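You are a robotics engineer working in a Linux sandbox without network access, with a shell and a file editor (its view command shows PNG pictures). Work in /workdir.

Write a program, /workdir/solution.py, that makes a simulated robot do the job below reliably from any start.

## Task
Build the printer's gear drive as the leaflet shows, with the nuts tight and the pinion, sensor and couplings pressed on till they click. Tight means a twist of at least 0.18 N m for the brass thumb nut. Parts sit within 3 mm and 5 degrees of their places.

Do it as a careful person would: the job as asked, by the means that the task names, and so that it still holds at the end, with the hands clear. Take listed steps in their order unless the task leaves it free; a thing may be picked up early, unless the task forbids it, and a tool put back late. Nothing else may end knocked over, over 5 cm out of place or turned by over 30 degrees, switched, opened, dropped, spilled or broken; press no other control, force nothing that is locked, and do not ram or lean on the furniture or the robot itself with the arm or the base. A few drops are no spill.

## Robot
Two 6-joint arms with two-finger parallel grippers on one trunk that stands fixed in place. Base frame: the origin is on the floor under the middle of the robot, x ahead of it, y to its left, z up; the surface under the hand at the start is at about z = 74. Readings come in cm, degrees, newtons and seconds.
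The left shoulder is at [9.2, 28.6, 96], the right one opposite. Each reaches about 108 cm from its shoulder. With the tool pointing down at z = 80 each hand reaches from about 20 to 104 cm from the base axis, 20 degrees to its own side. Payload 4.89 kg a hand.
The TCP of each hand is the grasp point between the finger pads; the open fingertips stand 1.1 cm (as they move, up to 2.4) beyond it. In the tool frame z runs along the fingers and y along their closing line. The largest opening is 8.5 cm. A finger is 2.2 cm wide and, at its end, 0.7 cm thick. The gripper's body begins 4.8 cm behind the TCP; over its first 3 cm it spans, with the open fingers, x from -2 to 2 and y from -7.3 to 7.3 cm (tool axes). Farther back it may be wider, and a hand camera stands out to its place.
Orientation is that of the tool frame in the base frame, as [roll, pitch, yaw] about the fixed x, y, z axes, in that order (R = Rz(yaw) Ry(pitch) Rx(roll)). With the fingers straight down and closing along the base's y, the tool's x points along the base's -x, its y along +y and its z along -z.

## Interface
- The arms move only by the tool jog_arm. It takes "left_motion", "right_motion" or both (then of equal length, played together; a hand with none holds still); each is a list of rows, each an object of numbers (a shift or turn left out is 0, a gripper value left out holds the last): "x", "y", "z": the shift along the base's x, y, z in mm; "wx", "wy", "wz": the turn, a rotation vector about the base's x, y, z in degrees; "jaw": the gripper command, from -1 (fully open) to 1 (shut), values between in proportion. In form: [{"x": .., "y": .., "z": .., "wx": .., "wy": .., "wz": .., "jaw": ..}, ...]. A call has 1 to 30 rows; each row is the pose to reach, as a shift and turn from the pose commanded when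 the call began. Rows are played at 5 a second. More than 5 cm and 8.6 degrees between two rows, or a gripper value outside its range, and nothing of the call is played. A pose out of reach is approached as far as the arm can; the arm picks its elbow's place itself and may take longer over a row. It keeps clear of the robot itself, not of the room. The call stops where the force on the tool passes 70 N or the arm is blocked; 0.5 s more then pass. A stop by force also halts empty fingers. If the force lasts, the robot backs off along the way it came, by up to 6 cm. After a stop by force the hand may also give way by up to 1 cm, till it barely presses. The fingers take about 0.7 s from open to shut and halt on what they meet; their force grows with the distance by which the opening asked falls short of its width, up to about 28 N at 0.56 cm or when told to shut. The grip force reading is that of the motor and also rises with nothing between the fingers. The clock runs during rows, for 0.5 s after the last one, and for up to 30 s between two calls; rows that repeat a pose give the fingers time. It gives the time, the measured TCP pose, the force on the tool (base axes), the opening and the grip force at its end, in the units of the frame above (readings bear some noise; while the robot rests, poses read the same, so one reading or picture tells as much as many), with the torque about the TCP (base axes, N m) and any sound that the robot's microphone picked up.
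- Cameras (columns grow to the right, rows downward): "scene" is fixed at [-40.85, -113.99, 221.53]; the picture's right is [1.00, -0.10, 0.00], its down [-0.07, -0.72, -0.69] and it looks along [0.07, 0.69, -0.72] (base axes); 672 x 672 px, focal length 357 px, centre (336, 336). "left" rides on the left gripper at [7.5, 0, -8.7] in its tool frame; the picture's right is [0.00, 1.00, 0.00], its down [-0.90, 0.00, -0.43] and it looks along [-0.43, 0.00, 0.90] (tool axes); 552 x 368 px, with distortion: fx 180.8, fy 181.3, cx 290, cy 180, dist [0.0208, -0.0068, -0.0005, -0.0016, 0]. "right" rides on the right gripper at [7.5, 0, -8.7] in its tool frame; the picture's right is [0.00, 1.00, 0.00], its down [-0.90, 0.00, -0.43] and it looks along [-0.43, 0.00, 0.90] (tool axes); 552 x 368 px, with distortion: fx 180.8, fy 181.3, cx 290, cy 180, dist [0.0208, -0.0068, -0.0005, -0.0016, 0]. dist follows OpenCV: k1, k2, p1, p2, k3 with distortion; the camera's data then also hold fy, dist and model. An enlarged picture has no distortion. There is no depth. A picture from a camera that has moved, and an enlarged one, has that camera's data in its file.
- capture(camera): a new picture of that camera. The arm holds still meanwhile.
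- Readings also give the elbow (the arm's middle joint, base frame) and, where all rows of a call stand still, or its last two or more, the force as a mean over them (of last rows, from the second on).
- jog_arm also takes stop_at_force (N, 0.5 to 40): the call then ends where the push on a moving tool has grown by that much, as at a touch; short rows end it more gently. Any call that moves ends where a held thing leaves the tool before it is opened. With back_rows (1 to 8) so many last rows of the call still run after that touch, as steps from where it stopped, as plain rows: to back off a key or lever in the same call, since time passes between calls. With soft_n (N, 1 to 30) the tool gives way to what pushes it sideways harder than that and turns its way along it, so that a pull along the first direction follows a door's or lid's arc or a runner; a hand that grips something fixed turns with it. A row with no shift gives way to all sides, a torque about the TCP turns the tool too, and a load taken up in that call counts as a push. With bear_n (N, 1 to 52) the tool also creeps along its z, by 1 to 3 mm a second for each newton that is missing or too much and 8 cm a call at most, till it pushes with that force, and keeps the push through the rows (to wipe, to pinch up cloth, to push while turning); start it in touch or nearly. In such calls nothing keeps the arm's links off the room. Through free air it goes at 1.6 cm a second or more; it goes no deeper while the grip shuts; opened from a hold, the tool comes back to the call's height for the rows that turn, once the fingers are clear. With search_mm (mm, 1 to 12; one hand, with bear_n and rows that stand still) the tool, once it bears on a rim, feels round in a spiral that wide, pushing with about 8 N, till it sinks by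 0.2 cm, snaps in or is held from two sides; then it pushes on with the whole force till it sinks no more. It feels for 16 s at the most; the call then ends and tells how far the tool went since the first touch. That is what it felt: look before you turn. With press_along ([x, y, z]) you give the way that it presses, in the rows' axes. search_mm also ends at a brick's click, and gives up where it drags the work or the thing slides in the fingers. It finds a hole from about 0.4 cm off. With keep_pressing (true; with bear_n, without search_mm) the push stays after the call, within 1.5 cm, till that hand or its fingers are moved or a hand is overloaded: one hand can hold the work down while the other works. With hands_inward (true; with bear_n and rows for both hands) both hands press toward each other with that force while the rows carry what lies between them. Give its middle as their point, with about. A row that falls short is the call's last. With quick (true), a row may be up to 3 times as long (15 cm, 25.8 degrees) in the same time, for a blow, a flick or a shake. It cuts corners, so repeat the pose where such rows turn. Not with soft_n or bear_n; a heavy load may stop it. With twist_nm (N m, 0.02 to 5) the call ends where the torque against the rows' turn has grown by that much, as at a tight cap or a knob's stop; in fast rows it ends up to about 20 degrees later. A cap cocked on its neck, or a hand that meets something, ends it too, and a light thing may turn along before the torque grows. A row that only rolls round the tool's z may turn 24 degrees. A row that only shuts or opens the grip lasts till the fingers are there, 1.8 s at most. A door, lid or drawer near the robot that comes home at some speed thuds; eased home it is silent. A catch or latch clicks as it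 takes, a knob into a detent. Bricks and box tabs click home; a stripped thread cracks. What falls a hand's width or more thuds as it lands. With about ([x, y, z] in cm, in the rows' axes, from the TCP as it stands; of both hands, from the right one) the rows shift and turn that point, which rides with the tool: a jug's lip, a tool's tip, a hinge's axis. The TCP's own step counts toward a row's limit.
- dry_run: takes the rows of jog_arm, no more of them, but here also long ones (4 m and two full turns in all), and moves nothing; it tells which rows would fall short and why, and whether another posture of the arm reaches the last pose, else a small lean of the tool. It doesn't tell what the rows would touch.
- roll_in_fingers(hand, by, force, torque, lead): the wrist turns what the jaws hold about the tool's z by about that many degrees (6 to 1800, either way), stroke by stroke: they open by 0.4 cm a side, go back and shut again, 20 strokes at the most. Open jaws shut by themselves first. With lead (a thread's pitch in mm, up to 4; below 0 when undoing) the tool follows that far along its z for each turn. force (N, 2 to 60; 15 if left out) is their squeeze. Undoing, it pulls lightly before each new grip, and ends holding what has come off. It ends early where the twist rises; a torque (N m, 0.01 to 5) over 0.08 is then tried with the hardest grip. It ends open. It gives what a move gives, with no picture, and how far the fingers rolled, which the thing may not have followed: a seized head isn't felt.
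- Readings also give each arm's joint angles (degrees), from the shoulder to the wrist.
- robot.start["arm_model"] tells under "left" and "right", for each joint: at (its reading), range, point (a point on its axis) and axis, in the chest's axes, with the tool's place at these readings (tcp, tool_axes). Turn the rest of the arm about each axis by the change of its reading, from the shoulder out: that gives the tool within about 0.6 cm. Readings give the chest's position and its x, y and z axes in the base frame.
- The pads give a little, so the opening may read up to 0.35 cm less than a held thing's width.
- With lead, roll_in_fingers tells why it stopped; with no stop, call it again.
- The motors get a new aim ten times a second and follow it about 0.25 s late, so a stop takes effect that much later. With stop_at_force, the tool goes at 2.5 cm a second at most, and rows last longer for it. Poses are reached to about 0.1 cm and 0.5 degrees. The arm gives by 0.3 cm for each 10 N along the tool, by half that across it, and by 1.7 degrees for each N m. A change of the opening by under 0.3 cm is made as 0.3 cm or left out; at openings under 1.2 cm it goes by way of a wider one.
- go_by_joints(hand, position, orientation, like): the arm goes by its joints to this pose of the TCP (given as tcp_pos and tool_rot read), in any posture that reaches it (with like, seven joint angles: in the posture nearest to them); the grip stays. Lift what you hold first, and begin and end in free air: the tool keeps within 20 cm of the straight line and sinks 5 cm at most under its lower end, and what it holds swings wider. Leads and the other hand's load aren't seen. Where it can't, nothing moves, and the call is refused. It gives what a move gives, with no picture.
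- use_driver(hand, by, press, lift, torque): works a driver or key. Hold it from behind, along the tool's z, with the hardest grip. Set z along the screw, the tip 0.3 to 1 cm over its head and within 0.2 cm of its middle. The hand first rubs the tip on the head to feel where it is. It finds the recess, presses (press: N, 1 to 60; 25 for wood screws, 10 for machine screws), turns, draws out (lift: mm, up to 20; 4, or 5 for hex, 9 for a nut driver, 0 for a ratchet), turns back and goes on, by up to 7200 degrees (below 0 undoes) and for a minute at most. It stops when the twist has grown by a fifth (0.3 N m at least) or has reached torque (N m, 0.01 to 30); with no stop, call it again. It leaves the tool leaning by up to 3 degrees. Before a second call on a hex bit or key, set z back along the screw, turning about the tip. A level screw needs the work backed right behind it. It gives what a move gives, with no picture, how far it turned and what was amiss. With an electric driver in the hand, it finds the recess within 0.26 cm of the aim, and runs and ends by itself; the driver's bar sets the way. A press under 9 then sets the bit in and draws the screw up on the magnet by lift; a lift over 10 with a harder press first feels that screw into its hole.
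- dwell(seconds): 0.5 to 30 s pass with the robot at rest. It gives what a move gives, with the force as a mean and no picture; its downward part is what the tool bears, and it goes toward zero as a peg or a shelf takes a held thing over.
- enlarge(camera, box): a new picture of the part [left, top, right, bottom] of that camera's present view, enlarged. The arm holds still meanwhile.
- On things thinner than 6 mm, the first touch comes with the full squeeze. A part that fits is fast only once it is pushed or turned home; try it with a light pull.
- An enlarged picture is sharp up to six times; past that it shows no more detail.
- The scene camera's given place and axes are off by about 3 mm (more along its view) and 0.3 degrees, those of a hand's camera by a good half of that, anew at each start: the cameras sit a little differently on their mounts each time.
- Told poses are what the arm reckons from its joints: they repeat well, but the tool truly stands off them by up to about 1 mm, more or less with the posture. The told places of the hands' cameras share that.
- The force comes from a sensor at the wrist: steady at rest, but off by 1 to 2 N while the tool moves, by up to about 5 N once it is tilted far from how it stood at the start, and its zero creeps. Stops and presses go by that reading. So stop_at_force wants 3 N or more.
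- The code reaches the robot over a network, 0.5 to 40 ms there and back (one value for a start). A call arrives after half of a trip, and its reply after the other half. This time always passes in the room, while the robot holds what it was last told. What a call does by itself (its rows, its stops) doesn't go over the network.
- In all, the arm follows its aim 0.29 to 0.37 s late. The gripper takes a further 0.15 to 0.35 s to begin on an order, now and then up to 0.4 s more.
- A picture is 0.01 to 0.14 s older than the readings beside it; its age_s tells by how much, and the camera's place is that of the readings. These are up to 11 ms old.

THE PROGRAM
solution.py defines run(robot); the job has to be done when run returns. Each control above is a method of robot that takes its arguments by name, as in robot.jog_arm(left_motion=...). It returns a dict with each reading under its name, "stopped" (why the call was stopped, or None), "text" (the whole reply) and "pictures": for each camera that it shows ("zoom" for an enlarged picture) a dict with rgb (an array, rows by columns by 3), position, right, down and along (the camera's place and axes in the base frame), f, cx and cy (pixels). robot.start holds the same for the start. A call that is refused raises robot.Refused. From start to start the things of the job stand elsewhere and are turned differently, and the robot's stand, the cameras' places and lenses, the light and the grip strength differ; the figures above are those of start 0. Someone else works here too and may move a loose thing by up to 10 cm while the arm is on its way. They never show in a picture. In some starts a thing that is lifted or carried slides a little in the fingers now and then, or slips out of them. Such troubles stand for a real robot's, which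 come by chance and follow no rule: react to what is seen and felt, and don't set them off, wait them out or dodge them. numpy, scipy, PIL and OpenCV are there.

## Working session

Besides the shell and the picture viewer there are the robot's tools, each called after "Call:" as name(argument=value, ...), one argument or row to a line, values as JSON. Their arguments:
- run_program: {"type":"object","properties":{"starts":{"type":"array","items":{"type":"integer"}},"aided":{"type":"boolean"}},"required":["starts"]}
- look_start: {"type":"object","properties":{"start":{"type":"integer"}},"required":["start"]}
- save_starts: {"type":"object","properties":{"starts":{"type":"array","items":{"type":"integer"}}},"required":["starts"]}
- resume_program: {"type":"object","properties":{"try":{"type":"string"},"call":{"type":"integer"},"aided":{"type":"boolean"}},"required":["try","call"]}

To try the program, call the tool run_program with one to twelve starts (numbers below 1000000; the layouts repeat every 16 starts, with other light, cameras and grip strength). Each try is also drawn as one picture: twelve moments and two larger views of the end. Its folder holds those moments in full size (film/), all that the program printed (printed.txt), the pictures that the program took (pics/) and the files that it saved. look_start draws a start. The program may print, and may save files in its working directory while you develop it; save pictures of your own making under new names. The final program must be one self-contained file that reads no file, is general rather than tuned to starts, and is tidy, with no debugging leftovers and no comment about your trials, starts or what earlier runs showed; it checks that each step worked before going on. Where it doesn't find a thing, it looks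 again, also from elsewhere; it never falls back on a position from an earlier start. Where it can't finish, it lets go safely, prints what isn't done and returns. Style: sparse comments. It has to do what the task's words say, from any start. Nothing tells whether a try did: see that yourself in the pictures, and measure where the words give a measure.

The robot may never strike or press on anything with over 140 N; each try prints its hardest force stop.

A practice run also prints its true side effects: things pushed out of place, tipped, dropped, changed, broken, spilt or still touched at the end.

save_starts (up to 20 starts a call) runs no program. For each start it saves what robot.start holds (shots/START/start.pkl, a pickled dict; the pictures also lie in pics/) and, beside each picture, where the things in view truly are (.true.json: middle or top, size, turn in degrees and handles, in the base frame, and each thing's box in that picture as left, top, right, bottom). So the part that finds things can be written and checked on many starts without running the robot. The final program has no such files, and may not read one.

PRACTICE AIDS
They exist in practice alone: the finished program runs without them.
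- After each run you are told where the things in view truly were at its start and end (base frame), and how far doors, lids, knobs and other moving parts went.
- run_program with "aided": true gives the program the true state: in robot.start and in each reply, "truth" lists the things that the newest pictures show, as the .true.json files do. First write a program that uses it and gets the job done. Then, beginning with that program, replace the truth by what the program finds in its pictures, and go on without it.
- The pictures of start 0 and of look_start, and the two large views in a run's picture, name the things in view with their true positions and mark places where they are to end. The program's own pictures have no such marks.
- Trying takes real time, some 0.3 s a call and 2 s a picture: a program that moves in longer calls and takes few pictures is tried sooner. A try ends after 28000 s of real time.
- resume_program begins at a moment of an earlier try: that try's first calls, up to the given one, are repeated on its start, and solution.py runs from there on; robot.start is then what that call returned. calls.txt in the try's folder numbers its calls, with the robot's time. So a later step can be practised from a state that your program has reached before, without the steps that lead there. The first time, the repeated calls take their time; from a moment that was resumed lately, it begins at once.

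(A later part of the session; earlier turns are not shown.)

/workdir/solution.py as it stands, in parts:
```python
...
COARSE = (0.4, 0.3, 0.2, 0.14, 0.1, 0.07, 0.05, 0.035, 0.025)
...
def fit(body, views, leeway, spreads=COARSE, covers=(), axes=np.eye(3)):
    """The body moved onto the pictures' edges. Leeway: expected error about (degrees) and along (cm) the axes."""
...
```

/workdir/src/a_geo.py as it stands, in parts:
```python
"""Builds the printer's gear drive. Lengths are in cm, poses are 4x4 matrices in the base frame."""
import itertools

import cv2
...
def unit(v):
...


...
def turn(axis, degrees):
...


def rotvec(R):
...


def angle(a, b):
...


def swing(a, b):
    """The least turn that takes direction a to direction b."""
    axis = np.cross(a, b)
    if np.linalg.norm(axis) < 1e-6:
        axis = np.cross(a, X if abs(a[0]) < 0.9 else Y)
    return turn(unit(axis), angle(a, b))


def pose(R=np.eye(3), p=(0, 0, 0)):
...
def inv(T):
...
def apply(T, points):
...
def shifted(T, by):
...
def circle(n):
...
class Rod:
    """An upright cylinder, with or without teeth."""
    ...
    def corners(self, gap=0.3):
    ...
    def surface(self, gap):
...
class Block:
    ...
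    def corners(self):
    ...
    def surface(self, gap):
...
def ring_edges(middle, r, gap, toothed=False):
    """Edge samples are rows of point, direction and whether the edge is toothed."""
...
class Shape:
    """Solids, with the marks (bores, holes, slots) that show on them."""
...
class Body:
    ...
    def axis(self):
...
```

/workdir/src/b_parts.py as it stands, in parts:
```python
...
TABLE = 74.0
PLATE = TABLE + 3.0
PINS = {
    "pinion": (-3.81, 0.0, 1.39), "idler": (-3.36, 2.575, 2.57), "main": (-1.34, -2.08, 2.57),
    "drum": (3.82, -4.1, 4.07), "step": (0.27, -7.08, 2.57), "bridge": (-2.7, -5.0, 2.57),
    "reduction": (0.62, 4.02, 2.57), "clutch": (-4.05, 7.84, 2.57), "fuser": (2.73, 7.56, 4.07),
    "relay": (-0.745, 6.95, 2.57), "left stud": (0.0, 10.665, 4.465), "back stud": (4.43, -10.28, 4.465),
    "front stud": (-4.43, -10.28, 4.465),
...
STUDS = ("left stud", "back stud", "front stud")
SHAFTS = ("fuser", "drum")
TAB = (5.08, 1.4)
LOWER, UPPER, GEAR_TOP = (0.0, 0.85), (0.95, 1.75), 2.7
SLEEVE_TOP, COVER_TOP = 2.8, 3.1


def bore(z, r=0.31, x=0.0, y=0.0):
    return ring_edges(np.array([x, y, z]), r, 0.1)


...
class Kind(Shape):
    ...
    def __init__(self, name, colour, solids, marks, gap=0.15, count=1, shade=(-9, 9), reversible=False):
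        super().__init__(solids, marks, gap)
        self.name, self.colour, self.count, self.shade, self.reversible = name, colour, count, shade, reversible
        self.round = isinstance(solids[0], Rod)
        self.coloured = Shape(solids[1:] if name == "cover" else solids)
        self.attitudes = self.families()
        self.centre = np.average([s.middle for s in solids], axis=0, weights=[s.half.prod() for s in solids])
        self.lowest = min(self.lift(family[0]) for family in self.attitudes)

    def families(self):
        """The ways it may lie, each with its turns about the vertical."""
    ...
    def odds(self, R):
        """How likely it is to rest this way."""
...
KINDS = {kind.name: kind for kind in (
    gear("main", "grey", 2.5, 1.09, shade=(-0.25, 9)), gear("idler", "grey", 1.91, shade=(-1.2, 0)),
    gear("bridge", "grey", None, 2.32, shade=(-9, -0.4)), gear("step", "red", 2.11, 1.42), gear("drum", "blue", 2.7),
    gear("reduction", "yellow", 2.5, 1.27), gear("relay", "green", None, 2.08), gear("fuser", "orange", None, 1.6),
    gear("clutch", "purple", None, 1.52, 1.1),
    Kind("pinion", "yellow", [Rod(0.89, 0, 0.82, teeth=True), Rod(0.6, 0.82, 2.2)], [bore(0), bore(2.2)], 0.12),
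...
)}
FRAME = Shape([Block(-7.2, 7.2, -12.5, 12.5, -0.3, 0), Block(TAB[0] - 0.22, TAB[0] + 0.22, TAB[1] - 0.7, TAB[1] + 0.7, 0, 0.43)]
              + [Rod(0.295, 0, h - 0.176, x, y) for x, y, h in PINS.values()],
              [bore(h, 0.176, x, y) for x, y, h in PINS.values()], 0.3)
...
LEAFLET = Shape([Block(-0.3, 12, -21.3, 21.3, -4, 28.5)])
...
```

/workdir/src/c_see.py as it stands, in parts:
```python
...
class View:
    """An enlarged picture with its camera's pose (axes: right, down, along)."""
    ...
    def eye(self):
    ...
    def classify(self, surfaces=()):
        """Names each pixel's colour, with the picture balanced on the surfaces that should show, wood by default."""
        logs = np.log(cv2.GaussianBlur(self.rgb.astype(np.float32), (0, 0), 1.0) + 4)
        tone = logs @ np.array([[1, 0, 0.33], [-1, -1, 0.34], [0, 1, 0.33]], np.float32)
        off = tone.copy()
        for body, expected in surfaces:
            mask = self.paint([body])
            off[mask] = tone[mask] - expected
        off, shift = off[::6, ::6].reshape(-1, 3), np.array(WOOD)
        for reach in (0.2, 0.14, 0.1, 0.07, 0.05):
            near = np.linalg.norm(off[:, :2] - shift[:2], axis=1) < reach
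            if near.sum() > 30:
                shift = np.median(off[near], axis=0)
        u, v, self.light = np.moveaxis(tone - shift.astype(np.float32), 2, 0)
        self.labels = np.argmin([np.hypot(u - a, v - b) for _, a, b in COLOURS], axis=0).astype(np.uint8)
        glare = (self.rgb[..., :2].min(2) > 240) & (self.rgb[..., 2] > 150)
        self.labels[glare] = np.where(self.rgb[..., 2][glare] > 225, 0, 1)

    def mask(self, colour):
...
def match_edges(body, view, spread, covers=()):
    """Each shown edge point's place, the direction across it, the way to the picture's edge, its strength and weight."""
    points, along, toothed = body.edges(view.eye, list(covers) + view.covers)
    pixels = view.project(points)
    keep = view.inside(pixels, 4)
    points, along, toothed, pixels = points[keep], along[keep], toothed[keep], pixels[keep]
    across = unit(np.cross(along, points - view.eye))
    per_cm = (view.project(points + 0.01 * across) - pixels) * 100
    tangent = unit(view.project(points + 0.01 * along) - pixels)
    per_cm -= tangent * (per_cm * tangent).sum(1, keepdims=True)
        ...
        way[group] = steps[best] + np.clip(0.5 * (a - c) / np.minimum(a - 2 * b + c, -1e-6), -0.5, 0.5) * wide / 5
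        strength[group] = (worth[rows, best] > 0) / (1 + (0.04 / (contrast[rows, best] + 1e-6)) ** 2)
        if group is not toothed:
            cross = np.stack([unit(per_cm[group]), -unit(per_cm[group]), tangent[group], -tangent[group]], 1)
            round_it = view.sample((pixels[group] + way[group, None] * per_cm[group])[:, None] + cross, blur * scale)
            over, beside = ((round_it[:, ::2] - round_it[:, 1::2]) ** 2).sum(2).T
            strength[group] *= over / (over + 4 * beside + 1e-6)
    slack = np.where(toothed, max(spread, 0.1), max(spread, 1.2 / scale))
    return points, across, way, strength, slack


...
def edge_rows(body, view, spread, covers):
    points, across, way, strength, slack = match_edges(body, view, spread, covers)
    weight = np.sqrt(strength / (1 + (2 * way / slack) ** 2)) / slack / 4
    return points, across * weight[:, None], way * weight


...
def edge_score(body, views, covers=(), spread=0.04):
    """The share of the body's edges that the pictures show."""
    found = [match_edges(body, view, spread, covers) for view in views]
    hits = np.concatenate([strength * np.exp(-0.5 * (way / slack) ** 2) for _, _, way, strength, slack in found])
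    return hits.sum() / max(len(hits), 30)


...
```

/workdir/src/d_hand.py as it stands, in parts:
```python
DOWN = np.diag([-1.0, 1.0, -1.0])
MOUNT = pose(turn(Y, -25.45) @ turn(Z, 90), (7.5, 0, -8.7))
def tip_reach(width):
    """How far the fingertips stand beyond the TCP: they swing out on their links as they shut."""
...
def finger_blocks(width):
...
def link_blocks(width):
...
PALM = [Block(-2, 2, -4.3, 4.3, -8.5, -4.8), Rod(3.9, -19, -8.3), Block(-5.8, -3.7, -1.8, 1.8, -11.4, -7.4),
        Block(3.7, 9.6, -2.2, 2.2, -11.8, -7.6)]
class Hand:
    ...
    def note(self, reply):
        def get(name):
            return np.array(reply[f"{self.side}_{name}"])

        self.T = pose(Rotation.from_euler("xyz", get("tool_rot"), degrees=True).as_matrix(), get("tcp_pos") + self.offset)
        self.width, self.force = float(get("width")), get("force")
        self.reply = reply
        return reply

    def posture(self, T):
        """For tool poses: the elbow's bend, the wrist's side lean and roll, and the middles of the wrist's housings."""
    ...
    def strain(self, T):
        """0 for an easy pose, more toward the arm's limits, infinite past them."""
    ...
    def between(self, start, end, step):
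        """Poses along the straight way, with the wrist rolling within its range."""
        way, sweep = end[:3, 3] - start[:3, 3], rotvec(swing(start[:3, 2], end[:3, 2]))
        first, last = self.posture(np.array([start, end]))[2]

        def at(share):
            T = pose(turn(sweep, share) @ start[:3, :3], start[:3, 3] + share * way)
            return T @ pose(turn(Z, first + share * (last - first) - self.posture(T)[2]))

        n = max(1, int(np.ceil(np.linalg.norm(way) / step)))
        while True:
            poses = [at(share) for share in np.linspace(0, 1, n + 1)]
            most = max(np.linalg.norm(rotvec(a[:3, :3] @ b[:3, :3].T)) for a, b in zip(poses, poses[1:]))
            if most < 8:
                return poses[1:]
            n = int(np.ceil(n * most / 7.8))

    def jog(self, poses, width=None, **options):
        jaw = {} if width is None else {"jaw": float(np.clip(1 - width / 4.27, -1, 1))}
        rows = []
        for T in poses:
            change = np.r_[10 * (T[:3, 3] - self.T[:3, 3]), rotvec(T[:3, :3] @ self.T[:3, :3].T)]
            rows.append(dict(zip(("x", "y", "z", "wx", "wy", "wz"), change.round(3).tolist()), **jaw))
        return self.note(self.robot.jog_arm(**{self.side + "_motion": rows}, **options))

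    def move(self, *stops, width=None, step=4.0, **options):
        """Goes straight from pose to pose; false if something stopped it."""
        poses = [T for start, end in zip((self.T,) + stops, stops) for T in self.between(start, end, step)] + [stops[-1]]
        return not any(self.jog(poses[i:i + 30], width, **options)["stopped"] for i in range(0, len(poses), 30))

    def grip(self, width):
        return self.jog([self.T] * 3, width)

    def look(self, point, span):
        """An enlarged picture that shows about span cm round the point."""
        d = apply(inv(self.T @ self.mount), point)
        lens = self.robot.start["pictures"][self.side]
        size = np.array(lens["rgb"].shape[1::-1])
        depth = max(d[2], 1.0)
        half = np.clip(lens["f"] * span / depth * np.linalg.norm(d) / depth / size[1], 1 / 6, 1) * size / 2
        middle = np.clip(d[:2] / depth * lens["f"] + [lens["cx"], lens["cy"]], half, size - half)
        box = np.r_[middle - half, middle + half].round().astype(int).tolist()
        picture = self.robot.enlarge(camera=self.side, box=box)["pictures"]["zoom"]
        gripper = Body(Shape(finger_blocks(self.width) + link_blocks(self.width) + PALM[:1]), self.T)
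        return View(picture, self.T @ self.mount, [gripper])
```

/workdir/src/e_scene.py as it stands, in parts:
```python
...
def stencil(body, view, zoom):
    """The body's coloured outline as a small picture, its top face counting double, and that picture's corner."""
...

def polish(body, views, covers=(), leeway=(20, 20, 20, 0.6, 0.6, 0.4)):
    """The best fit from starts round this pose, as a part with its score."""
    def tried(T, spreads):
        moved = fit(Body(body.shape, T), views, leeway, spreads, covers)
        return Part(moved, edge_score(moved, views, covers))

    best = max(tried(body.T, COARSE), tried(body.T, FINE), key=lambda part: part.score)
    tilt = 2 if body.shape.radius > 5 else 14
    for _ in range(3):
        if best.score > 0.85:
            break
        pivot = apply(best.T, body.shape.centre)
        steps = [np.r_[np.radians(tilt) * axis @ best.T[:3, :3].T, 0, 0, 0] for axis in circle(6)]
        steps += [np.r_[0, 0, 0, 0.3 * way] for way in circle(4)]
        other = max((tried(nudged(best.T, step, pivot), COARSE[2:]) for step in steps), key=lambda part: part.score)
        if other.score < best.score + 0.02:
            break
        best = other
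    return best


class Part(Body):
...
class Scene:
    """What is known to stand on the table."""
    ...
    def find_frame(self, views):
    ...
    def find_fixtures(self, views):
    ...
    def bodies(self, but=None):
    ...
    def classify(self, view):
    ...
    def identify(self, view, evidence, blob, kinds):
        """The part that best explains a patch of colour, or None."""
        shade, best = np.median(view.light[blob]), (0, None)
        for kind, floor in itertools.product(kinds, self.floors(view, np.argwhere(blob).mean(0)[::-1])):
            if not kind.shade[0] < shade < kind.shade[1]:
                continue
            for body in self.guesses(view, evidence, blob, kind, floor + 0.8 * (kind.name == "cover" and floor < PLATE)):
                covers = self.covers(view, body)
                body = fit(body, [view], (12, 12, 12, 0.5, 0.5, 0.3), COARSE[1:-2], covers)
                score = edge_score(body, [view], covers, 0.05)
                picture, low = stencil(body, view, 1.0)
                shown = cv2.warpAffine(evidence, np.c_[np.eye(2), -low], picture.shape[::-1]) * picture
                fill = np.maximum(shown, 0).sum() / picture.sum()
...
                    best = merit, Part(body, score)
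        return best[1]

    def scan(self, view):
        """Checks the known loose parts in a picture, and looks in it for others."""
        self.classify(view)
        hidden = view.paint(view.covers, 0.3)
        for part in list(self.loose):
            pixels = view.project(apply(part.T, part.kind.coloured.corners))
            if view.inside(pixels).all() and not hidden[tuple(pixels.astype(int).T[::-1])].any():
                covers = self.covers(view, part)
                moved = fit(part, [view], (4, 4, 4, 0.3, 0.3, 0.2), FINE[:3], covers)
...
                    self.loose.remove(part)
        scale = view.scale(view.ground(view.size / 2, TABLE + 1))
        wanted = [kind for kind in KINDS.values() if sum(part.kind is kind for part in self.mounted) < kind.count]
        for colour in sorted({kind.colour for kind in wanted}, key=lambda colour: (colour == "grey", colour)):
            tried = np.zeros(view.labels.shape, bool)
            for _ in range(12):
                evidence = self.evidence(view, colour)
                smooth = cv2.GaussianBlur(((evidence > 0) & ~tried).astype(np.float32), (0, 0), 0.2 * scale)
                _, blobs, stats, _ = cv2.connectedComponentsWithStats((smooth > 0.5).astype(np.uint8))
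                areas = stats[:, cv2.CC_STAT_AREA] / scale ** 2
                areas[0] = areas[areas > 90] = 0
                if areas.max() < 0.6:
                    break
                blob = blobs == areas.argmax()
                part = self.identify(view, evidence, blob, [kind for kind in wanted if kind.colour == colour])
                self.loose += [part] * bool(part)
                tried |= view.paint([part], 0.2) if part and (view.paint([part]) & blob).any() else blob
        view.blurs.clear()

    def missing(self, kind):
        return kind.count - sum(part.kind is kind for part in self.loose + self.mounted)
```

```bash
cd /workdir; df -h . | tail -1; python3 --version; python3 - <<'E'
s=open('src/a_geo.py').read()
s=s.replace("import itertools\n","import functools\nimport itertools\nfrom collections import namedtuple\n")
open('src/a_geo.py','w').write(s)

s=open('src/b_parts.py').read()
s=s.replace('''def bore(z, r=0.31, x=0.0, y=0.0):
    return ring_edges(np.array([x, y, z]), r, 0.1)''','''def bore(z, r=0.31, x=0.0, y=0.0):
    return ring_edges(np.array([x, y, z]), r, 0.07)''')
s=s.replace('''        self.attitudes = self.families()
''','''        self.spins = SPINS[::1 if self.round else 24 if name == "cover" else 12]
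        self.ends = np.array([np.eye(4), pose(turn(X, 180), Z * self.height)][:1 + reversible])
        self.attitudes = self.families()
''')
s=s.replace("SLEEVE_TOP, COVER_TOP = 2.8, 3.1\n","SLEEVE_TOP, COVER_TOP = 2.8, 3.1\nSPINS = np.array([pose(turn(Z, degrees)) for degrees in range(0, 360, 15)])\n")
open('src/b_parts.py','w').write(s)

s=open('src/c_see.py').read()
s=s.replace('''(self.rgb[..., :2].min(2) > 240) & (self.rgb[..., 2] > 150)
        self.labels[glare] = np.where(self.rgb[..., 2][glare] > 225, 0, 1)''','''self.rgb[..., :2].min(2) > 232
        self.labels[glare] = self.rgb[..., 2][glare] < 195''')
s=s.replace("    return points, across, way, strength, slack\n","    return points, across, way, strength, slack, np.where(toothed, 0.4, 1.0)\n")
s=s.replace("    points, across, way, strength, slack = match_edges","    points, across, way, strength, slack, _ = match_edges")
s=s.replace('''    found = [match_edges(body, view, spread, covers) for view in views]
    hits = np.concatenate([strength * np.exp(-0.5 * (way / slack) ** 2) for _, _, way, strength, slack in found])
    return hits.sum() / max(len(hits), 30)''','''    way, strength, slack, weight = np.concatenate([match_edges(body, view, spread, covers)[2:] for view in views], axis=1)
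    return (weight * strength * np.exp(-0.5 * (way / slack) ** 2)).sum() / max(weight.sum(), 30)''')
s=s.replace('''"""Each shown edge point's place, the direction across it, the way to the picture's edge, its strength and weight."""''','''"""For each shown edge point: its place, the direction across it, the way to the picture's edge, and how much that tells."""''')
open('src/c_see.py','w').write(s)

s=open('src/d_hand.py').read()
a=s.index('    def jog(')
s=s[:a]+'''    def jog(self, poses, width=None, **options):
        jaw = {} if width is None else {"jaw": float(np.clip(1 - width / 4.27, -1, 1))}
        rows = []
        for T in poses:
            change = np.r_[10 * (T[:3, 3] - self.T[:3, 3]), rotvec(T[:3, :3] @ self.T[:3, :3].T)]
            rows.append(dict(zip(("x", "y", "z", "wx", "wy", "wz"), change.round(3).tolist()), **jaw))
        return self.note(self.robot.jog_arm(**{self.side + "_motion": rows}, **options))

    def move(self, *stops, width=None, step=4.0, **options):
        """Goes straight from pose to pose; false if something stopped it."""
        poses = [T for start, end in zip((self.T,) + stops, stops) for T in self.between(start, end, step) + [end]]
        while poses:
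            n = sum(1 for _ in itertools.takewhile(lambda T: turned(T, self.T) < 165, poses[:30]))
            if self.jog(poses[:n], width, **options)["stopped"]:
                return False
            poses = poses[n:]
        return True

    def grip(self, width):
        self.jog([self.T] * 2, width)

    def look(self, point, span):
        """An enlarged picture that shows about span cm round the point."""
        d = apply(inv(self.T @ self.mount), point)
        lens = self.robot.start["pictures"][self.side]
        size = np.array(lens["rgb"].shape[1::-1])
        depth = max(d[2], 1.0)
        half = np.clip(lens["f"] * span / depth * np.linalg.norm(d) / depth / size[1], 1 / 6, 1) * size / 2
        middle = np.clip(d[:2] / depth * lens["f"] + [lens["cx"], lens["cy"]], half, size - half)
        reply = self.robot.enlarge(camera=self.side, box=np.r_[middle - half, middle + half].round().astype(int).tolist())
        if f"{self.side}_tcp_pos" in reply:
            self.note(reply)
        gripper = Body(Shape(finger_blocks(self.width) + link_blocks(self.width) + PALM[:1]), self.T)
        return View(reply["pictures"]["zoom"], self.T @ self.mount, [gripper])
'''
s=s.replace('''            most = max(np.linalg.norm(rotvec(a[:3, :3] @ b[:3, :3].T)) for a, b in zip(poses, poses[1:]))
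''','''            most = turned(np.array(poses[1:]), np.array(poses[:-1])).max()
''')
s=s.replace('''        self.width, self.force = float(get("width")), get("force")
        self.reply = reply
''','''        self.width = float(get("width"))
''')
open('src/d_hand.py','w').write(s)

s=open('src/a_geo.py').read()
s=s.replace('''def swing(''','''def turned(A, B):
    return np.degrees(np.arccos(np.clip(((A[..., :3, :3] * B[..., :3, :3]).sum((-1, -2)) - 1) / 2, -1, 1)))


def swing(''')
open('src/a_geo.py','w').write(s)

s=open('src/e_scene.py').read()
s=s.replace('''                picture, low = stencil(body, view, 1.0)
                shown = cv2.warpAffine(evidence, np.c_[np.eye(2), -low], picture.shape[::-1]) * picture
                fill = np.maximum(shown, 0).sum() / picture.sum()
                merit = np.maximum(shown, 0.2 * shown).sum() * score ** 3 * kind.odds(body.T[:3, :3])
                if fill > 0.3 and score > (0.45 if kind.colour in ("grey", "yellow") else 0.3) and merit > best[0]:
''','''                fill, gain = overlap(body, view, evidence)
                merit = gain * score ** 3 * kind.odds(body.T[:3, :3])
                if fill > 0.3 and score > kind.least_score and merit > best[0]:
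''')
s=s.replace('''def polish(''','''def overlap(body, view, evidence):
    """The share of the body's outline that has its colour, and how much of that colour it explains."""
    picture, low = stencil(body, view, 1.0)
    shown = cv2.warpAffine(evidence, np.c_[np.eye(2), -low], picture.shape[::-1]) * picture
    return np.maximum(shown, 0).sum() / picture.sum(), np.maximum(shown, 0.2 * shown).sum()


def polish(''')
s=s.replace('''                if edge_score(moved, [view], covers, 0.05) < 0.8 * part.score:
                    self.loose.remove(part)
''','''                score = edge_score(moved, [view], covers, 0.05)
                if score < 0.8 * part.score:
                    self.loose.remove(part)
                elif score > part.score:
                    part.T, part.score = moved.T, score
''')
s=s.replace('''    def missing(self, kind):''','''    def examine(self, part, views):
        """The part as these close pictures show it, or None if it isn't there."""
        kind = part.kind
        self.loose = [other for other in self.loose if other is not part]
        self.scan(views[-1])
        twins = [other for other in self.loose if part.distance(other.middle[None])[0] < 0.5 or other.distance(part.middle[None])[0] < 0.5]
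        self.loose = [other for other in self.loose if other not in twins]
        covers = self.covers(views[-1], part)
        starts = [other for other in twins if other.kind is kind] + [part]
        best = max((polish(start, views, covers) for start in starts), key=lambda found: found.score * kind.odds(found.T[:3, :3]) ** 0.2)
        there = (min(edge_score(best, [view], covers) for view in views) > max(kind.least_score, 0.7 * best.score)
                 and overlap(best, views[-1], views[-1].mask(kind.colour).astype(np.float32))[0] > 0.25)
        self.loose += [best] if there else twins
        return best if there else None

    def move_frame(self, frame):
        change = frame.T @ inv(self.frame.T)
        self.frame = frame
        for part in self.mounted:
            part.T = change @ part.T

    def missing(self, kind):''')
open('src/e_scene.py','w').write(s)
s=open('src/b_parts.py').read()
s=s.replace('''        self.round = isinstance''','''        self.least_score = 0.45 if colour in ("grey", "yellow") else 0.3
        self.round = isinstance''')
open('src/b_parts.py','w').write(s)
E
cat > src/f_plan.py <<'E'


JAW_GAP = 1.0
STEEPEST = 62


@functools.cache
def grasps(kind):
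    """Tool poses in the part's frame whose pads lie well on it, with the widths held and the costs."""
    solids = [Rod(s.r - 0.14, s.z0, s.z1) if kind.round and s.teeth else s for s in kind.coloured.solids if not kind.round or s.sharp]
    origin = kind.coloured.middle * [1, 1, 0] * (not kind.round)
    skin = np.concatenate([s.surface(0.07) for s in solids]) - origin
    leans = [0, 10, 20, 30, 38, 45, 52, 60]
    leans = {sign * lean for lean in leans + [120, 135, 150] + [180 - lean for lean in leans] * kind.reversible for sign in (1, -1)}
    found = []
    for spin, lean in itertools.product([0] if kind.round else [90, 270] if kind.name == "cover" else [0, 90], sorted(leans - {-180})):
        R = turn(Z, spin) @ turn(Y, lean) @ DOWN
        x, y, z, height = np.c_[skin @ R, skin[:, 2]][skin @ R[:, 1] > 0.2].T
        for aside in np.arange(-3.6, 3.7, 0.3):
            under, best = abs(x - aside) < 1.22, {}
            if not under.any():
                continue
            px, py, pz, ph = x[under] - aside, y[under], z[under], height[under]
            for tip in np.arange(pz.min() + 0.4, min(pz.min() + 3.3, pz.max() + 0.3), 0.1 if abs(R[2, 2]) > 0.9 else 0.15):
                half = py[pz < tip + 0.14].max()
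                touch = (py > half - 0.008) & (pz < tip - 0.05) & (abs(px) < 0.95)
                held, key = np.ptp(ph[touch]) if touch.any() else 0, round(half, 1)
                crest = not kind.round or any(abs(s.r - half) < 0.02 for s in solids)
                if crest and held > max(0.4, best.get(key, 0) + 0.03) and best.get(key, 0) < 1.3:
                    best[key] = held
                    cost = 1.5 * max(0, 1.1 - held) + 0.9 * abs(px[touch].mean()) + 0.5 * half
                    found.append((pose(R, origin + R @ [aside, 0, tip - tip_reach(2 * half)]), round(2 * half, 1), cost))
    return [np.array(column) for column in zip(*found)]


@functools.cache
def hull(width):
    """Points on the gripper as it shuts on this width, with the room that each needs."""
    fingers = [s.surface(0.37) for s in finger_blocks(width + JAW_GAP)] + [s.corners() for s in finger_blocks(width)[::2]]
    rest = [s.surface(1.2) for s in link_blocks(width + JAW_GAP) + PALM]
    return np.concatenate(fingers + rest), np.repeat([0, 0.5], [sum(map(len, fingers)), sum(map(len, rest))])


def spread_out(poses, points):
    return (points @ poses[:, :3, :3].transpose(0, 2, 1) + poses[:, None, :3, 3]).reshape(-1, 3)


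def tilt(poses):
    return angle(poses[..., :3, 2], -Z)


class Obstacles:
    def __init__(self, bodies):
        self.boxes = [(body, body.corners().min(0), body.corners().max(0)) for body in bodies]

    def distance(self, points, reach=2.5):
        gaps = np.full(len(points), reach)
        least, most = points.min(0) - reach, points.max(0) + reach
        for body, low, high in self.boxes:
            if (low < most).all() and (high > least).all():
                near = np.flatnonzero(((points > low - reach) & (points < high + reach)).all(1))
                if len(near):
                    gaps[near] = np.minimum(gaps[near], body.distance(points[near]) - 0.8 * (body.shape is LEAFLET))
        return gaps

    def gap(self, points, reach=2.5):
        return np.minimum(self.distance(points, reach), points[:, 2] - TABLE)

    def clearance(self, hand, poses, width, load=None):
        """The least room round the gripper, the wrist and a load (points in the tool's frame) at each pose."""
        points, room = hull(round(width, 1))
        gaps = [self.gap(spread_out(poses, points)).reshape(len(poses), -1) - room,
                self.gap(hand.posture(poses)[3].reshape(-1, 3), 10.0).reshape(len(poses), -1) - 6.5]
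        if load is not None:
            gaps.append(self.distance(spread_out(poses, load)).reshape(len(poses), -1))
        return np.concatenate(gaps, axis=1).min(1)

    def crowding(self, hand, T, width, load=None, wanted=0.35):
        gap = self.clearance(hand, T[None], width, load)[0]
        return np.inf if gap < 0.06 else 3 * max(0, wanted - gap)


def cheapest(bounds, extra, tries=300):
    """The index and cost of the least bounds[i] + extra(i), where extra is dear and never negative."""
    best = None, np.inf
    for i in np.argsort(bounds)[:tries]:
        if not bounds[i] < best[1] - 0.05:
            break
        cost = bounds[i] + extra(i)
        if cost < best[1]:
            best = i, cost
    return best


Goal = namedtuple("Goal", "name poses costs steepest tilt_cost")
Plan = namedtuple("Plan", "cost hand T rel width goal")


def goals(kind, seat, near, obstacles):
    """Where a part may be put: on its seat, else upright on free table, else on its side there."""
    def fanned(T, spins):
        return (T @ spins[:, None] @ kind.ends).reshape(-1, 4, 4)

    spots = np.array(list(itertools.product((58, 62, 66), range(-15, 16, 5), [TABLE])))
    room = obstacles.distance(spots + Z, 9.0) - min(kind.radius, 5)
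    costs = np.linalg.norm(spots - near, axis=1) / 60 + abs(spots[:, 1]) / 25 + np.maximum(0, 5 - room)
    chosen = np.argsort(costs)[:4]
    seats = fanned(seat, kind.spins)
    found = [Goal("seat", seats, np.zeros(len(seats)), 21, 1 / 10)]
    for name, R, penalty in (("stand", np.eye(3), 4), ("lay", turn(Y, 90), 10)):
        rest = pose(R, -Z * (kind.corners @ R[2]).min())
        poses = [fanned(pose(p=spot), SPINS @ rest) for spot in spots[chosen]]
        found.append(Goal(name, np.concatenate(poses), penalty + np.repeat(costs[chosen], len(poses[0])), STEEPEST, 1 / 60))
    return found


def put_pose(hand, kind, rel, width, goal, obstacles, staying=False):
    """The best tool pose, and its cost, for setting a part held at rel down at this goal."""
    poses = goal.poses @ inv(rel)
    costs = goal.costs + np.where(tilt(poses) < goal.steepest, tilt(poses) * goal.tilt_cost, np.inf) + hand.strain(poses)
    costs = costs + staying * (turned(poses, hand.T) / 30 + np.linalg.norm((poses - hand.T)[:, :2, 3], axis=1) / 3)
    load = None if goal.name == "seat" else apply(rel, kind.skin)
    i, cost = cheapest(costs, lambda i: obstacles.crowding(hand, poses[i], width, load), 30)
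    return None if i is None else poses[i], cost


def plan_grasp(hands, active, part, seat, obstacles, staying=False, jitter=0.0):
    """The best way to take a part so that it can be put on its seat, or at least be brought nearer to that."""
    kind = part.kind
    holds, widths, costs = grasps(kind)
    poses = ((part.T @ kind.spins)[:, None] @ holds).reshape(-1, 4, 4)
    which = np.tile(np.arange(len(holds)), len(kind.spins))
    poses, which = poses[tilt(poses) < STEEPEST], which[tilt(poses) < STEEPEST]
    half = widths[which] / 2
    tips = np.stack([np.stack([np.full_like(half, x), side * (half + out), tip_reach(2 * half)], -1)
                     for x in (-1.1, 1.1) for side in (-1, 1) for out in (0, JAW_GAP / 2 + 0.7)], 1)
    room = obstacles.gap((tips @ poses[:, :3, :3].transpose(0, 2, 1) + poses[:, None, :3, 3]).reshape(-1, 3), 0.5).reshape(-1, 8).min(1)
    poses, which, room = poses[room > 0.06], which[room > 0.06], room[room > 0.06]
    tight = 3 * np.maximum(0, 0.35 - room)
    base = costs[which] + tilt(poses) / 60 + tight + jitter * np.random.default_rng().random(len(poses))
    best = Plan(np.inf, *[None] * 5)
    for goal in goals(kind, seat, part.middle, obstacles)[:2 if part.axis[2] > -0.3 and kind.round or kind.name == "cover" else 3]:
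        slopes = np.min([tilt(T @ holds) for T in goal.poses[:len(kind.ends)]], axis=0)
        onward_bound = np.where(slopes < goal.steepest, slopes * goal.tilt_cost + goal.costs.min(), np.inf)
        for hand in hands:
            @functools.cache
            def onward(b):
                return put_pose(hand, kind, inv(holds[b]), widths[b], goal, obstacles)[1] - onward_bound[b]

            def extra(i):
                cost = onward(which[i])
                return cost + obstacles.crowding(hand, poses[i], widths[which[i]]) - tight[i] if cost < np.inf else cost

            bounds = base + onward_bound[which] + hand.strain(poses) + (0.5 + staying) * (hand is not active)
            bounds = bounds + (hand is active) * turned(poses, hand.T) / (40 if staying else 400)
            i, cost = cheapest(np.where(bounds < best.cost, bounds, np.inf), extra, 600)
            if cost < best.cost:
                best = Plan(cost, hand, poses[i], inv(holds[which[i]]), widths[which[i]], goal)
    return best if best.hand else None


def viewpoint(hand, point, distance, obstacles, yaws=range(-120, 121, 15), like=None):
    """A tool pose whose camera looks down on the point, and its cost."""
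    out = unit((point - hand.shoulder) * [1, 1, 0])
    poses, costs = [], []
    for lean, yaw, slant in itertools.product((0, 12, 24, 36), yaws, (0, 10, 20, 30)):
        R = turn(np.cross(out, Z), lean) @ turn(Z, yaw) @ swing(X, out) @ DOWN
        ray = R @ turn(Y, -slant) @ Z
        poses.append(pose(R, point - ray * distance - R @ MOUNT[:3, 3]))
        costs.append(angle(ray, -Z) / 20 + lean / 100)
    poses = np.array(poses)
    costs = costs + hand.strain(poses) + turned(poses, hand.T if like is None else like) / 200
    i, cost = cheapest(costs, lambda i: obstacles.crowding(hand, poses[i], 3.0, wanted=1.8))
    return None if i is None else poses[i], cost


def route(hand, goal, width, obstacles, load=None):
    """The stops of a low, clear way from the tool's pose to the goal."""
    start, best = hand.T, (-np.inf, None)
    points = np.concatenate([hull(round(width, 1))[0]] + ([] if load is None else [load]))
    far = np.linalg.norm((start - goal)[:2, 3]) > 6
    floor = TABLE + 4.6 - min((points @ T[2, :3]).min() for T in (start, goal)) if far else 0
    wanted = min(1.2, obstacles.clearance(hand, np.array([start, goal]), width, load).min() - 0.05) if not far else 1.2
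    for rise, back in sorted(itertools.product((0, 1, 2, 3.5, 5, 7, 10, 15, 22), (0, 8, 20)), key=sum):
        z = max(start[2, 3], goal[2, 3], floor) + rise
        up, over = (shifted(T, Z * (z - T[2, 3])) for T in (start, goal))
        stops = [up] + [shifted(T, -X * back) for T in (up, over) if back] + [over]
        poses = np.array([T for a, b in zip(stops, stops[1:]) for T in hand.between(a, b, 1.2)])
        bend, lean = hand.posture(poses)[:2]
        gap = obstacles.clearance(hand, poses, width, load).min() - 5 * ((bend.min() < 12) | (abs(lean).max() > 68))
        if gap > best[0]:
            best = gap, stops + [goal]
        if gap >= wanted:
            break
    stops = best[1]
    return [T for T, before in zip(stops, [start] + stops) if abs(T - before).max() > 0.01] or [goal]
E
python3 - <<'E'
s=open('/workdir/src/b_parts.py').read()
s=s.replace('''        self.spins = ''','''        self.skin = np.concatenate([s.surface(0.5) for s in solids])
        self.spins = ''')
open('/workdir/src/b_parts.py','w').write(s)
E
cd tmp; cat > t5.py <<'E'
from t2 import *
for k in KINDS.values():
    t=time.time(); G,W,C=grasps(k); i=np.argmin(C+tilt(G)/30); print(k.name,len(G),sorted(set(W.tolist())),round(time.time()-t,2),'best tip',(G[i][:3,3]+G[i][:3,2]*tip_reach(W[i])).round(2),W[i],C[i].round(2), 'n45',((abs(tilt(G)-45)<1)).sum())
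print(len(hull(1.2)[0]))
E
python3 t5.py
```

```text
/dev/vda        252G  2.4G   79G   3% /
Python 3.13.15
main 623 [1.2, 1.9, 4.7] 0.18 best tip [0.  0.  1.9] 1.2 0.83 n45 42
idler 986 [1.2, 3.5] 0.15 best tip [0.  0.  1.4] 1.2 0.3 n45 78
bridge 776 [1.2, 4.4] 0.23 best tip [0.  0.  1.9] 1.2 0.83 n45 38
step 596 [1.2, 2.6, 3.9] 0.16 best tip [0.  0.  1.9] 1.2 0.83 n45 46
drum 1002 [1.2, 5.1] 0.18 best tip [0.  0.  1.4] 1.2 0.3 n45 75
reduction 615 [1.2, 2.3, 4.7] 0.16 best tip [0.  0.  1.9] 1.2 0.83 n45 42
relay 774 [1.2, 3.9] 0.2 best tip [0.  0.  1.9] 1.2 0.83 n45 34
fuser 770 [1.2, 2.9] 0.17 best tip [0.  0.  1.9] 1.2 0.83 n45 32
clutch 482 [1.2, 2.2, 2.8] 0.13 best tip [0.  0.  1.9] 1.2 0.83 n45 37
pinion 865 [1.2, 1.5] 0.08 best tip [0. 0. 1.] 1.2 0.3 n45 68
sensor 3756 [1.2, 2.6] 0.27 best tip [0. 0. 1.] 1.2 0.3 n45 312
sleeve 1738 [1.4] 0.16 best tip [0.  0.  1.6] 1.4 0.35 n45 94
nut 650 [2.6] 0.09 best tip [0.  0.  0.4] 2.6 0.8 n45 52
coupling 863 [1.8] 0.08 best tip [0.  0.  0.2] 1.8 0.47 n45 64
cover 7084 [0.6] 0.42 best tip [-1.11  0.    0.9 ] 0.6 0.15 n45 604
1666
```

```bash
cd /workdir; python3 - <<'E'
s=open('src/f_plan.py').read()
s=s.replace('''    found = [Goal("seat", seats, np.zeros(len(seats)), 21, 1 / 10)]''','''    found = {"seat": Goal("seat", seats, np.zeros(len(seats)), 21, 1 / 10)}''')
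s=s.replace('''        found.append(Goal(name, np.concatenate(poses), penalty + np.repeat(costs[chosen], len(poses[0])), STEEPEST, 1 / 60))''','''        found[name] = Goal(name, np.concatenate(poses), penalty + np.repeat(costs[chosen], len(poses[0])), STEEPEST, 1 / 60)''')
s=s.replace('''    for goal in goals(kind, seat, part.middle, obstacles)[:2 if part.axis[2] > -0.3 and kind.round or kind.name == "cover" else 3]:
''','''    for goal in goals(kind, seat, part.middle, obstacles).values():
        if goal.name == "lay" and (kind.reversible or part.axis[2] > (-0.3 if kind.round else 0.5)):
            continue
''')
open('src/f_plan.py','w').write(s)
s=open('src/b_parts.py').read()
s=s.replace('''TAB = (5.08, 1.4)
''','''TAB = (5.08, 1.4, 0.43)
PLACES = {**PINS, "tab": TAB, "studs": (0.0, 0.0, 4.465)}
''').replace("TAB[1] + 0.7, 0, 0.43)","TAB[1] + 0.7, 0, TAB[2])")
s=s.replace('''SPINS = ''','''SEAT_HEIGHTS = {"cover": SLEEVE_TOP, "nut": COVER_TOP, "coupling": 3.15}
PRESSED = ("sensor", "pinion", "coupling")
GEARS = ("idler", "main", "drum", "step", "bridge", "reduction", "clutch", "fuser", "relay")
STEPS = ([("sensor", "tab"), ("pinion", "pinion")] + [(name, name) for name in GEARS] + [("sleeve", stud) for stud in STUDS]
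         + [("cover", "studs")] + [("nut", stud) for stud in STUDS] + [("coupling", shaft) for shaft in SHAFTS])
SPINS = ''')
open('src/b_parts.py','w').write(s)
E
cat > src/g_build.py <<'E'


class Retry(Exception):
    """This go at a part failed, and the part has to be looked for anew."""


class Stuck(Exception):
    """The job can't go on."""


def backed(T, by):
    return T @ pose(p=-Z * by)


class Builder:
    def __init__(self, robot):
        self.robot, self.scene = robot, Scene()
        self.left, self.right = self.hands = Hand(robot, "left"), Hand(robot, "right")
        self.hand = None
        self.load, self.rel, self.held_width = None, None, 0.0
        self.last_seen = {}

    # Moving and looking

    def obstacles(self, but=None):
        return Obstacles(self.scene.bodies(but) if self.scene.frame else [])

    def park(self, hand):
        home = pose(DOWN, (48, hand.sign * 52, 105))
        hand.move(*route(hand, home, hand.width, self.obstacles()))

    def use(self, hand):
        if self.hand not in (hand, None):
            self.park(self.hand)
        self.hand = hand

    def travel(self, goal, width=None):
        load = apply(self.rel, self.load.skin) if self.load else None
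        size = self.held_width if self.load else max(self.hand.width, width or 0)
        clear = self.hand.move(*route(self.hand, goal, size, self.obstacles(), load), width=width)
        self.check_load()
        if not clear:
            raise Retry("the arm was stopped on its way")

    def check_load(self):
        if self.load and self.hand.width < self.held_width - 0.45:
            self.last_seen[self.load], self.load = self.hand.T[:3, 3] * [1, 1, 0] + Z * (TABLE + 1), None
            raise Retry("it slipped out of the fingers")

    def inspect(self, point, span, distance, hand=None, width=None, **wishes):
        """A picture of the point from above, by the given hand or by the one that gets there best."""
        obstacles = self.obstacles()
        options = [(one, *viewpoint(one, point, distance, obstacles, **wishes)) for one in ([hand] if hand else self.hands)]
        hand, T, _ = min(options, key=lambda option: option[2] + 0.6 * (option[0] is not self.hand))
        if T is None:
            raise Retry("the place can't be looked at")
        self.use(hand)
        self.travel(T, width)
        return hand.look(point, span)

    def survey(self, hand, height=102):
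        self.use(hand)
        views = []
        for x, y in ((62, 45), (90, 45), (90, 15), (62, 15)):
            self.travel(pose(DOWN, (min(84, x + 5), y * hand.sign, height)), 8.5)
            views.append(hand.look(np.array([x, y * hand.sign, TABLE]), height - 69))
            self.scene.classify(views[-1])
        return views

    def calibrate(self, hand, views, first):
        """Measures the hand's height on the plate and its camera's place on the frame, and corrects its earlier views."""
        self.use(hand)
        frame, obstacles = self.scene.frame, self.obstacles()
        spots = [pose(DOWN, (x, y, tip_reach(0) + 1.2)) for x, y in ((-6, 5), (-6, -6), (6, 5), (6, -7), (-4, 11), (4, -0.8))]
        poses = np.array([frame.T @ spot @ spin for spot in spots for spin in SPINS[::6]])
        i, _ = cheapest(hand.strain(poses), lambda i: obstacles.crowding(hand, poses[i], 0.0, wanted=1.0))
        if i is None:
            raise Stuck("the frame is out of reach")
        self.travel(shifted(poses[i], Z * 5), 0)
        hand.move(poses[i], step=2)
        hand.move(shifted(poses[i], -Z * 2.2), step=0.15, stop_at_force=3)
        error = PLATE + tip_reach(0) - hand.T[2, 3]
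        offset = Z * error * (abs(error) < 0.4)
        hand.move(shifted(poses[i], Z * 5), step=2)
        close = [self.inspect(frame.T[:3, 3], 22, 24, hand, 8.5, yaws=(yaw - 15, yaw, yaw + 15)) for yaw in (-75, 0, 75)]
        for view in close:
            view.T = shifted(view.T, offset)
        seen, twist = calibrate(Body(FRAME, shifted(frame.T, Z * (PLATE - frame.T[2, 3]))), close)
        if first:
            self.scene.frame = seen
        hand.offset, hand.mount = offset + self.scene.frame.T[:3, 3] - seen.T[:3, 3], MOUNT @ twist
        hand.T = shifted(hand.T, hand.offset)
        for view in views:
            view.T = shifted(view.T @ twist, hand.offset)

    def prepare(self):
        scene = self.scene
        self.park(self.left)
        for height in (102, 110, 106):
            right, left = self.survey(self.right, height), self.survey(self.left, height)
            if scene.find_frame(right + left):
                break
        else:
            raise Stuck("the frame wasn't found")
        scene.find_fixtures(right + left)
        self.calibrate(self.left, left, True)
        self.calibrate(self.right, right, False)
        scene.find_fixtures(right + left)
        for view in left + right:
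            scene.scan(view)

    def find(self, kind, attempt):
        """A loose part of this kind; if none is known, the table is searched, beginning where one was last."""
        def known():
            return [part for part in self.scene.loose if part.kind is kind]

        last = self.last_seen.get(kind, self.scene.frame.T[:3, 3])
        grid = [np.array([x, y, TABLE + 1.0]) for x in (56, 76, 96) for y in range(-50, 51, 25)]
        for spot in [last] + sorted(grid, key=lambda spot: np.linalg.norm(spot - last)):
            if known():
                break
            try:
                self.scene.scan(self.inspect(spot, 28, 32, width=8.5, yaws=range(-30, 31, 15) if attempt % 2 else range(-120, 121, 15)))
            except Retry:
                continue
        if not known():
            raise Retry("it wasn't found")
        return max(known(), key=lambda part: min(part.score, 0.7) + 0.1 * part.axis[2] + 0.3 * attempt * np.random.random())

    # Handling a part

    def seat(self, kind, place):
        return self.scene.frame.T @ pose(p=(*PLACES[place][:2], SEAT_HEIGHTS.get(kind.name, 0)))

    def pick(self, kind, place, attempt):
        """Finds a part and takes it; tells where it is to be put."""
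        def plan_for(part, staying=False):
            return plan_grasp(self.hands, self.hand, part, self.seat(kind, place), self.obstacles(part), staying, 0.3 * attempt)

        def examined(part, views):
            self.last_seen[kind] = part.middle
            part = self.scene.examine(part, views)
            if not part:
                raise Retry("it isn't where it was seen")
            plan = plan_for(part, len(views) > 1)
            if not plan:
                raise Retry("it can't be gripped as it lies")
            return part, plan

        part = self.find(kind, attempt)
        plan, span = plan_for(part), max(12, 2.3 * kind.radius)
        wishes = {"hand": plan.hand, "like": plan.T} if plan and not attempt else {}
        above = self.inspect(part.middle, span, max(20, span), width=5, **wishes)
        part, plan = examined(part, [above])
        for _ in range(3):
            self.use(plan.hand)
            self.travel(backed(plan.T, 4.5), plan.width + JAW_GAP)
            part, plan = examined(part, [above, plan.hand.look(part.middle, span - 2)])
            if plan.hand is self.hand and turned(plan.T, self.hand.T) < 25:
                break
        self.use(plan.hand)
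        hand = plan.hand
        hand.move(backed(plan.T, 4.5), backed(plan.T, 2.8), width=plan.width + JAW_GAP)
        if hand.move(plan.T, step=0.5, stop_at_force=6):
            hand.grip(0)
        if abs(hand.width - plan.width) > 0.35:
            hand.grip(plan.width + JAW_GAP)
            hand.move(backed(plan.T, 4.5), step=1.5)
            raise Retry("the grip missed")
        self.scene.loose.remove(part)
        self.load, self.rel, self.held_width = kind, plan.rel, hand.width
        obstacles, load = self.obstacles(), apply(plan.rel, kind.skin)
        ways = [Z, -hand.T[:3, 2], part.axis]
        ways = [way for way in ways + [unit(Z + side) for side in circle(8)] if way[2] > 0.3]
        rooms = [obstacles.clearance(hand, np.array([shifted(hand.T, way * d) for d in np.arange(0.6, 4.1, 0.5)]), plan.width, load)
                 for way in ways]
        way = ways[np.argmax([np.minimum(room, 0.1).sum() - 0.02 * i for i, room in enumerate(rooms)])]
        hand.move(shifted(hand.T, 4 * way), step=1.0)
        self.check_load()
        return plan.goal

    def put_pose(self, goal, staying=False):
        return put_pose(self.hand, self.load, self.rel, self.held_width, goal, self.obstacles(), staying)[0]

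    def see_load(self, refit_frame):
        """Measures how the part lies in the fingers, and where the frame stands under it."""
        hand, kind = self.hand, self.load
        held = Body(kind, hand.T @ self.rel)
        view = hand.look(held.middle - Z, max(12, 2.3 * kind.radius))
        self.check_load()
        held = polish(held, [view], (), (2, 8, 2, 0.12, 0.05, 0.25), hand.T[:3, :3])
        if held.score > 0.35:
            self.rel = inv(hand.T) @ held.T
        if refit_frame:
            self.see_frame(view, [held] * (kind.name != "cover"))

    def see_frame(self, view, covers=()):
        covers = [part for part in self.scene.mounted if part.kind.name != "cover"] + list(covers)
        frame = fit(self.scene.frame, [view], (0.01, 0.01, 0.5, 0.3, 0.3, 0.005), COARSE[1:], covers)
        score = edge_score(frame, [view], covers)
        if score > 0.45:
            self.scene.move_frame(frame)
        return score

    def release(self):
        hand, part = self.hand, Part(Body(self.load, self.hand.T @ self.rel), 0.6)
        self.load = None
        hand.grip(self.held_width + JAW_GAP)
        hand.move(backed(hand.T, 1.5), backed(hand.T, 4.5), step=1.5)
        return part

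    def set_down(self, goal):
        T = self.put_pose(goal)
        if T is None:
            raise Retry("there's no way to set it down")
        self.travel(shifted(T, Z * 2.5))
        self.see_load(False)
        better = self.put_pose(goal, True)
        T = T if better is None else better
        self.hand.move(shifted(T, Z * 2.5), shifted(T, Z * 0.6), step=2)
        self.hand.move(shifted(T, -Z * 0.15), step=0.15, stop_at_force=3)
        self.check_load()
        self.scene.loose.append(self.release())

    def lower_on(self, kind, place):
        """Brings the held part over its pin and feels it on."""
        def seat_pose(staying):
            T = self.put_pose(goals(kind, self.seat(kind, place), self.hand.T[:3, 3], self.obstacles())["seat"], staying)
            if T is None:
                raise Retry("it can't be brought to its place as it is held")
            return T

        hand, rise = self.hand, PLACES[place][2] - SEAT_HEIGHTS.get(kind.name, 0)
        self.travel(shifted(seat_pose(False), Z * (rise + 1.0)))
        for _ in range(3):
            self.see_load(True)
            T = seat_pose(True)
            hand.move(shifted(T, Z * (rise + 1.0)), shifted(T, Z * (rise + 0.25)), step=1.0)
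            hand.jog([hand.T] * 3, bear_n=6, search_mm=4, press_along=[0, 0, -1])
            self.check_load()
            left = hand.T[2, 3] - T[2, 3]
            if left < (rise - 0.12 if kind.name in PRESSED else 0.85 if kind.name == "nut" else 0.3):
                return
            hand.move(shifted(hand.T, Z * (rise + 1.0 - left)), step=1.0)
        raise Retry("it didn't go on")

    def press(self):
        for force in (12, 18, 24, 32):
            if "click" in self.hand.text:
                return
            self.hand.jog([self.hand.T] * 5, bear_n=force, press_along=[0, 0, -1])
        if "click" not in self.hand.text:
            raise Retry("it didn't click")

    def tighten(self, place):
        hand, nut = self.hand, self.hand.T @ self.rel
        self.load = None
        hand.grip(self.held_width + JAW_GAP)
        poses = pose(p=(*self.seat(KINDS["nut"], place)[:2, 3], nut[2, 3] + 0.45 + tip_reach(2.6))) @ SPINS @ pose(DOWN)
        T = poses[np.argmin(turned(poses, hand.T))]
        for _ in range(6):
            hand.move(T, step=1.0)
            reply = hand.note(self.robot.roll_in_fingers(hand=hand.side, by=1800, force=20, torque=0.27, lead=1.0))
            if "torque asked" in (reply["stopped"] or ""):
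                break
            T = shifted(T, Z * (hand.T[2, 3] - T[2, 3]))
        hand.move(shifted(hand.T, Z * 4.5), step=1.5)

    def verify(self, kind, place):
        view = self.hand.look(apply(self.seat(kind, place), kind.middle), 30 if kind.name in ("cover", "nut") else 12)
        part = Body(kind, self.seat(kind, place))
        self.see_frame(view, [part] * (kind.name != "cover"))
        seat = self.seat(kind, place)
        covers = self.scene.covers(view, part)[1:]
        part = fit(Body(kind, seat), [view], (1, 1, 1, 0.03, 0.03, 0.5), COARSE[1:], covers)
        self.verdict = edge_score(part, [view], covers), part.T[:3, 3] - seat[:3, 3]
        if edge_score(part, [view], covers) < kind.least_score or abs(part.T[2, 3] - seat[2, 3]) > 0.35:
            self.last_seen[kind] = seat[:3, 3]
            raise Retry("it isn't seen in its place")
        self.scene.mounted.append(Part(Body(kind, seat)))
        if sum(other.kind is kind for other in self.scene.mounted) == kind.count:
            self.scene.loose = [other for other in self.scene.loose if other.kind is not kind]

    def put_aside(self):
        """Leaves the hand empty and in free air."""
        if self.load:
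            self.hand.move(shifted(self.hand.T, Z * 3), step=1.5)
            places = goals(self.load, np.eye(4), self.hand.T[:3, 3], self.obstacles())
            for goal in (places["stand"], places["lay"]):
                try:
                    return self.load and self.set_down(goal)
                except Retry:
                    continue
        if self.load:
            self.scene.loose.append(self.release())

    def mount(self, kind, place):
        attempt = 0
        for _ in range(9):
            try:
                goal = self.pick(kind, place, attempt)
                if goal.name != "seat":
                    self.set_down(goal)
                    continue
                self.lower_on(kind, place)
                if kind.name in PRESSED:
                    self.press()
                self.tighten(place) if kind.name == "nut" else self.release()
                return self.verify(kind, place)
            except Retry as why:
                print(f"{kind.name} for {place}: {why}")
                attempt += 1
                self.put_aside()
        raise Stuck(f"the {kind.name} couldn't be fitted")


def run(robot):
    builder, steps = Builder(robot), list(STEPS)
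    try:
        builder.prepare()
        while steps:
            builder.mount(KINDS[steps[0][0]], steps[0][1])
            steps.pop(0)
    except (Stuck, Retry, robot.Refused) as why:
        print(f"Stopped: {why}. Not done:", ", ".join(f"{name} ({place})" for name, place in steps))
        builder.put_aside()
    if builder.hand:
        builder.park(builder.hand)
E
python3 - <<'E'
s=open('/workdir/src/d_hand.py').read()
s=s.replace('''        self.width = float(get("width"))
''','''        self.width, self.text = float(get("width")), reply["text"]
''')
open('/workdir/src/d_hand.py','w').write(s)
s=open('/workdir/src/e_scene.py').read()
s=s.replace("leeway=(20, 20, 20, 0.6, 0.6, 0.4)):","leeway=(20, 20, 20, 0.6, 0.6, 0.4), axes=np.eye(3)):").replace("views, leeway, spreads, covers)\n        return Part","views, leeway, spreads, covers, axes)\n        return Part")
open('/workdir/src/e_scene.py','w').write(s)
E
python3 - <<'E'
import pickle
st=pickle.load(open('/workdir/shots/0/start.pkl','rb')); print([k for k in st]); print(st.get('text','')[:300])
E
grep -n "enlarge" -A3 runs/012_start0/calls.txt | head -20
```

```text
['stopped', 'text', 'time_s', 'left_tcp_pos', 'left_tool_rot', 'left_force', 'left_torque', 'left_width', 'left_grip_force', 'left_joint angles', 'left_elbow', 'right_tcp_pos', 'right_tool_rot', 'right_force', 'right_torque', 'right_width', 'right_grip_force', 'right_joint angles', 'right_elbow', 'chest position', 'chest axes', 'pictures', 'arm_model']
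time_s: 0.0
left_tcp_pos: [48.83, 38.25, 107.72]
left_tool_rot: [180.0, 0.0, 180.0]
left_force: [0.0, 0.0, 0.0]
left_torque: [0.0, 0.0, 0.0]
left_width: 8.53
left_grip_force: 0.1
left_joint angles: [-13.2, -10.8, 0.0, 109.3, 98.5, 90.0, -13.2]
left_elbow: [-1.59, 39.52, 137.8]
right_tcp_pos: [55.74,
3:3 7.1 s enlarge
4-4 9.6 s jog_arm
5-5 11.9 s jog_arm
6-6 13.2 s jog_arm
--
8:8 16.7 s enlarge
9-9 19.6 s jog_arm
10:10 19.6 s enlarge
11-11 22.5 s jog_arm
12:12 22.5 s enlarge
13-13 24.8 s jog_arm
14:14 24.8 s enlarge
15-15 27.3 s jog_arm
16:16 27.3 s enlarge
17-17 29.2 s jog_arm
18:18 29.2 s enlarge
19-19 31.7 s jog_arm
20:20 31.8 s enlarge
21-21 34.8 s jog_arm
22:22 34.9 s enlarge
```

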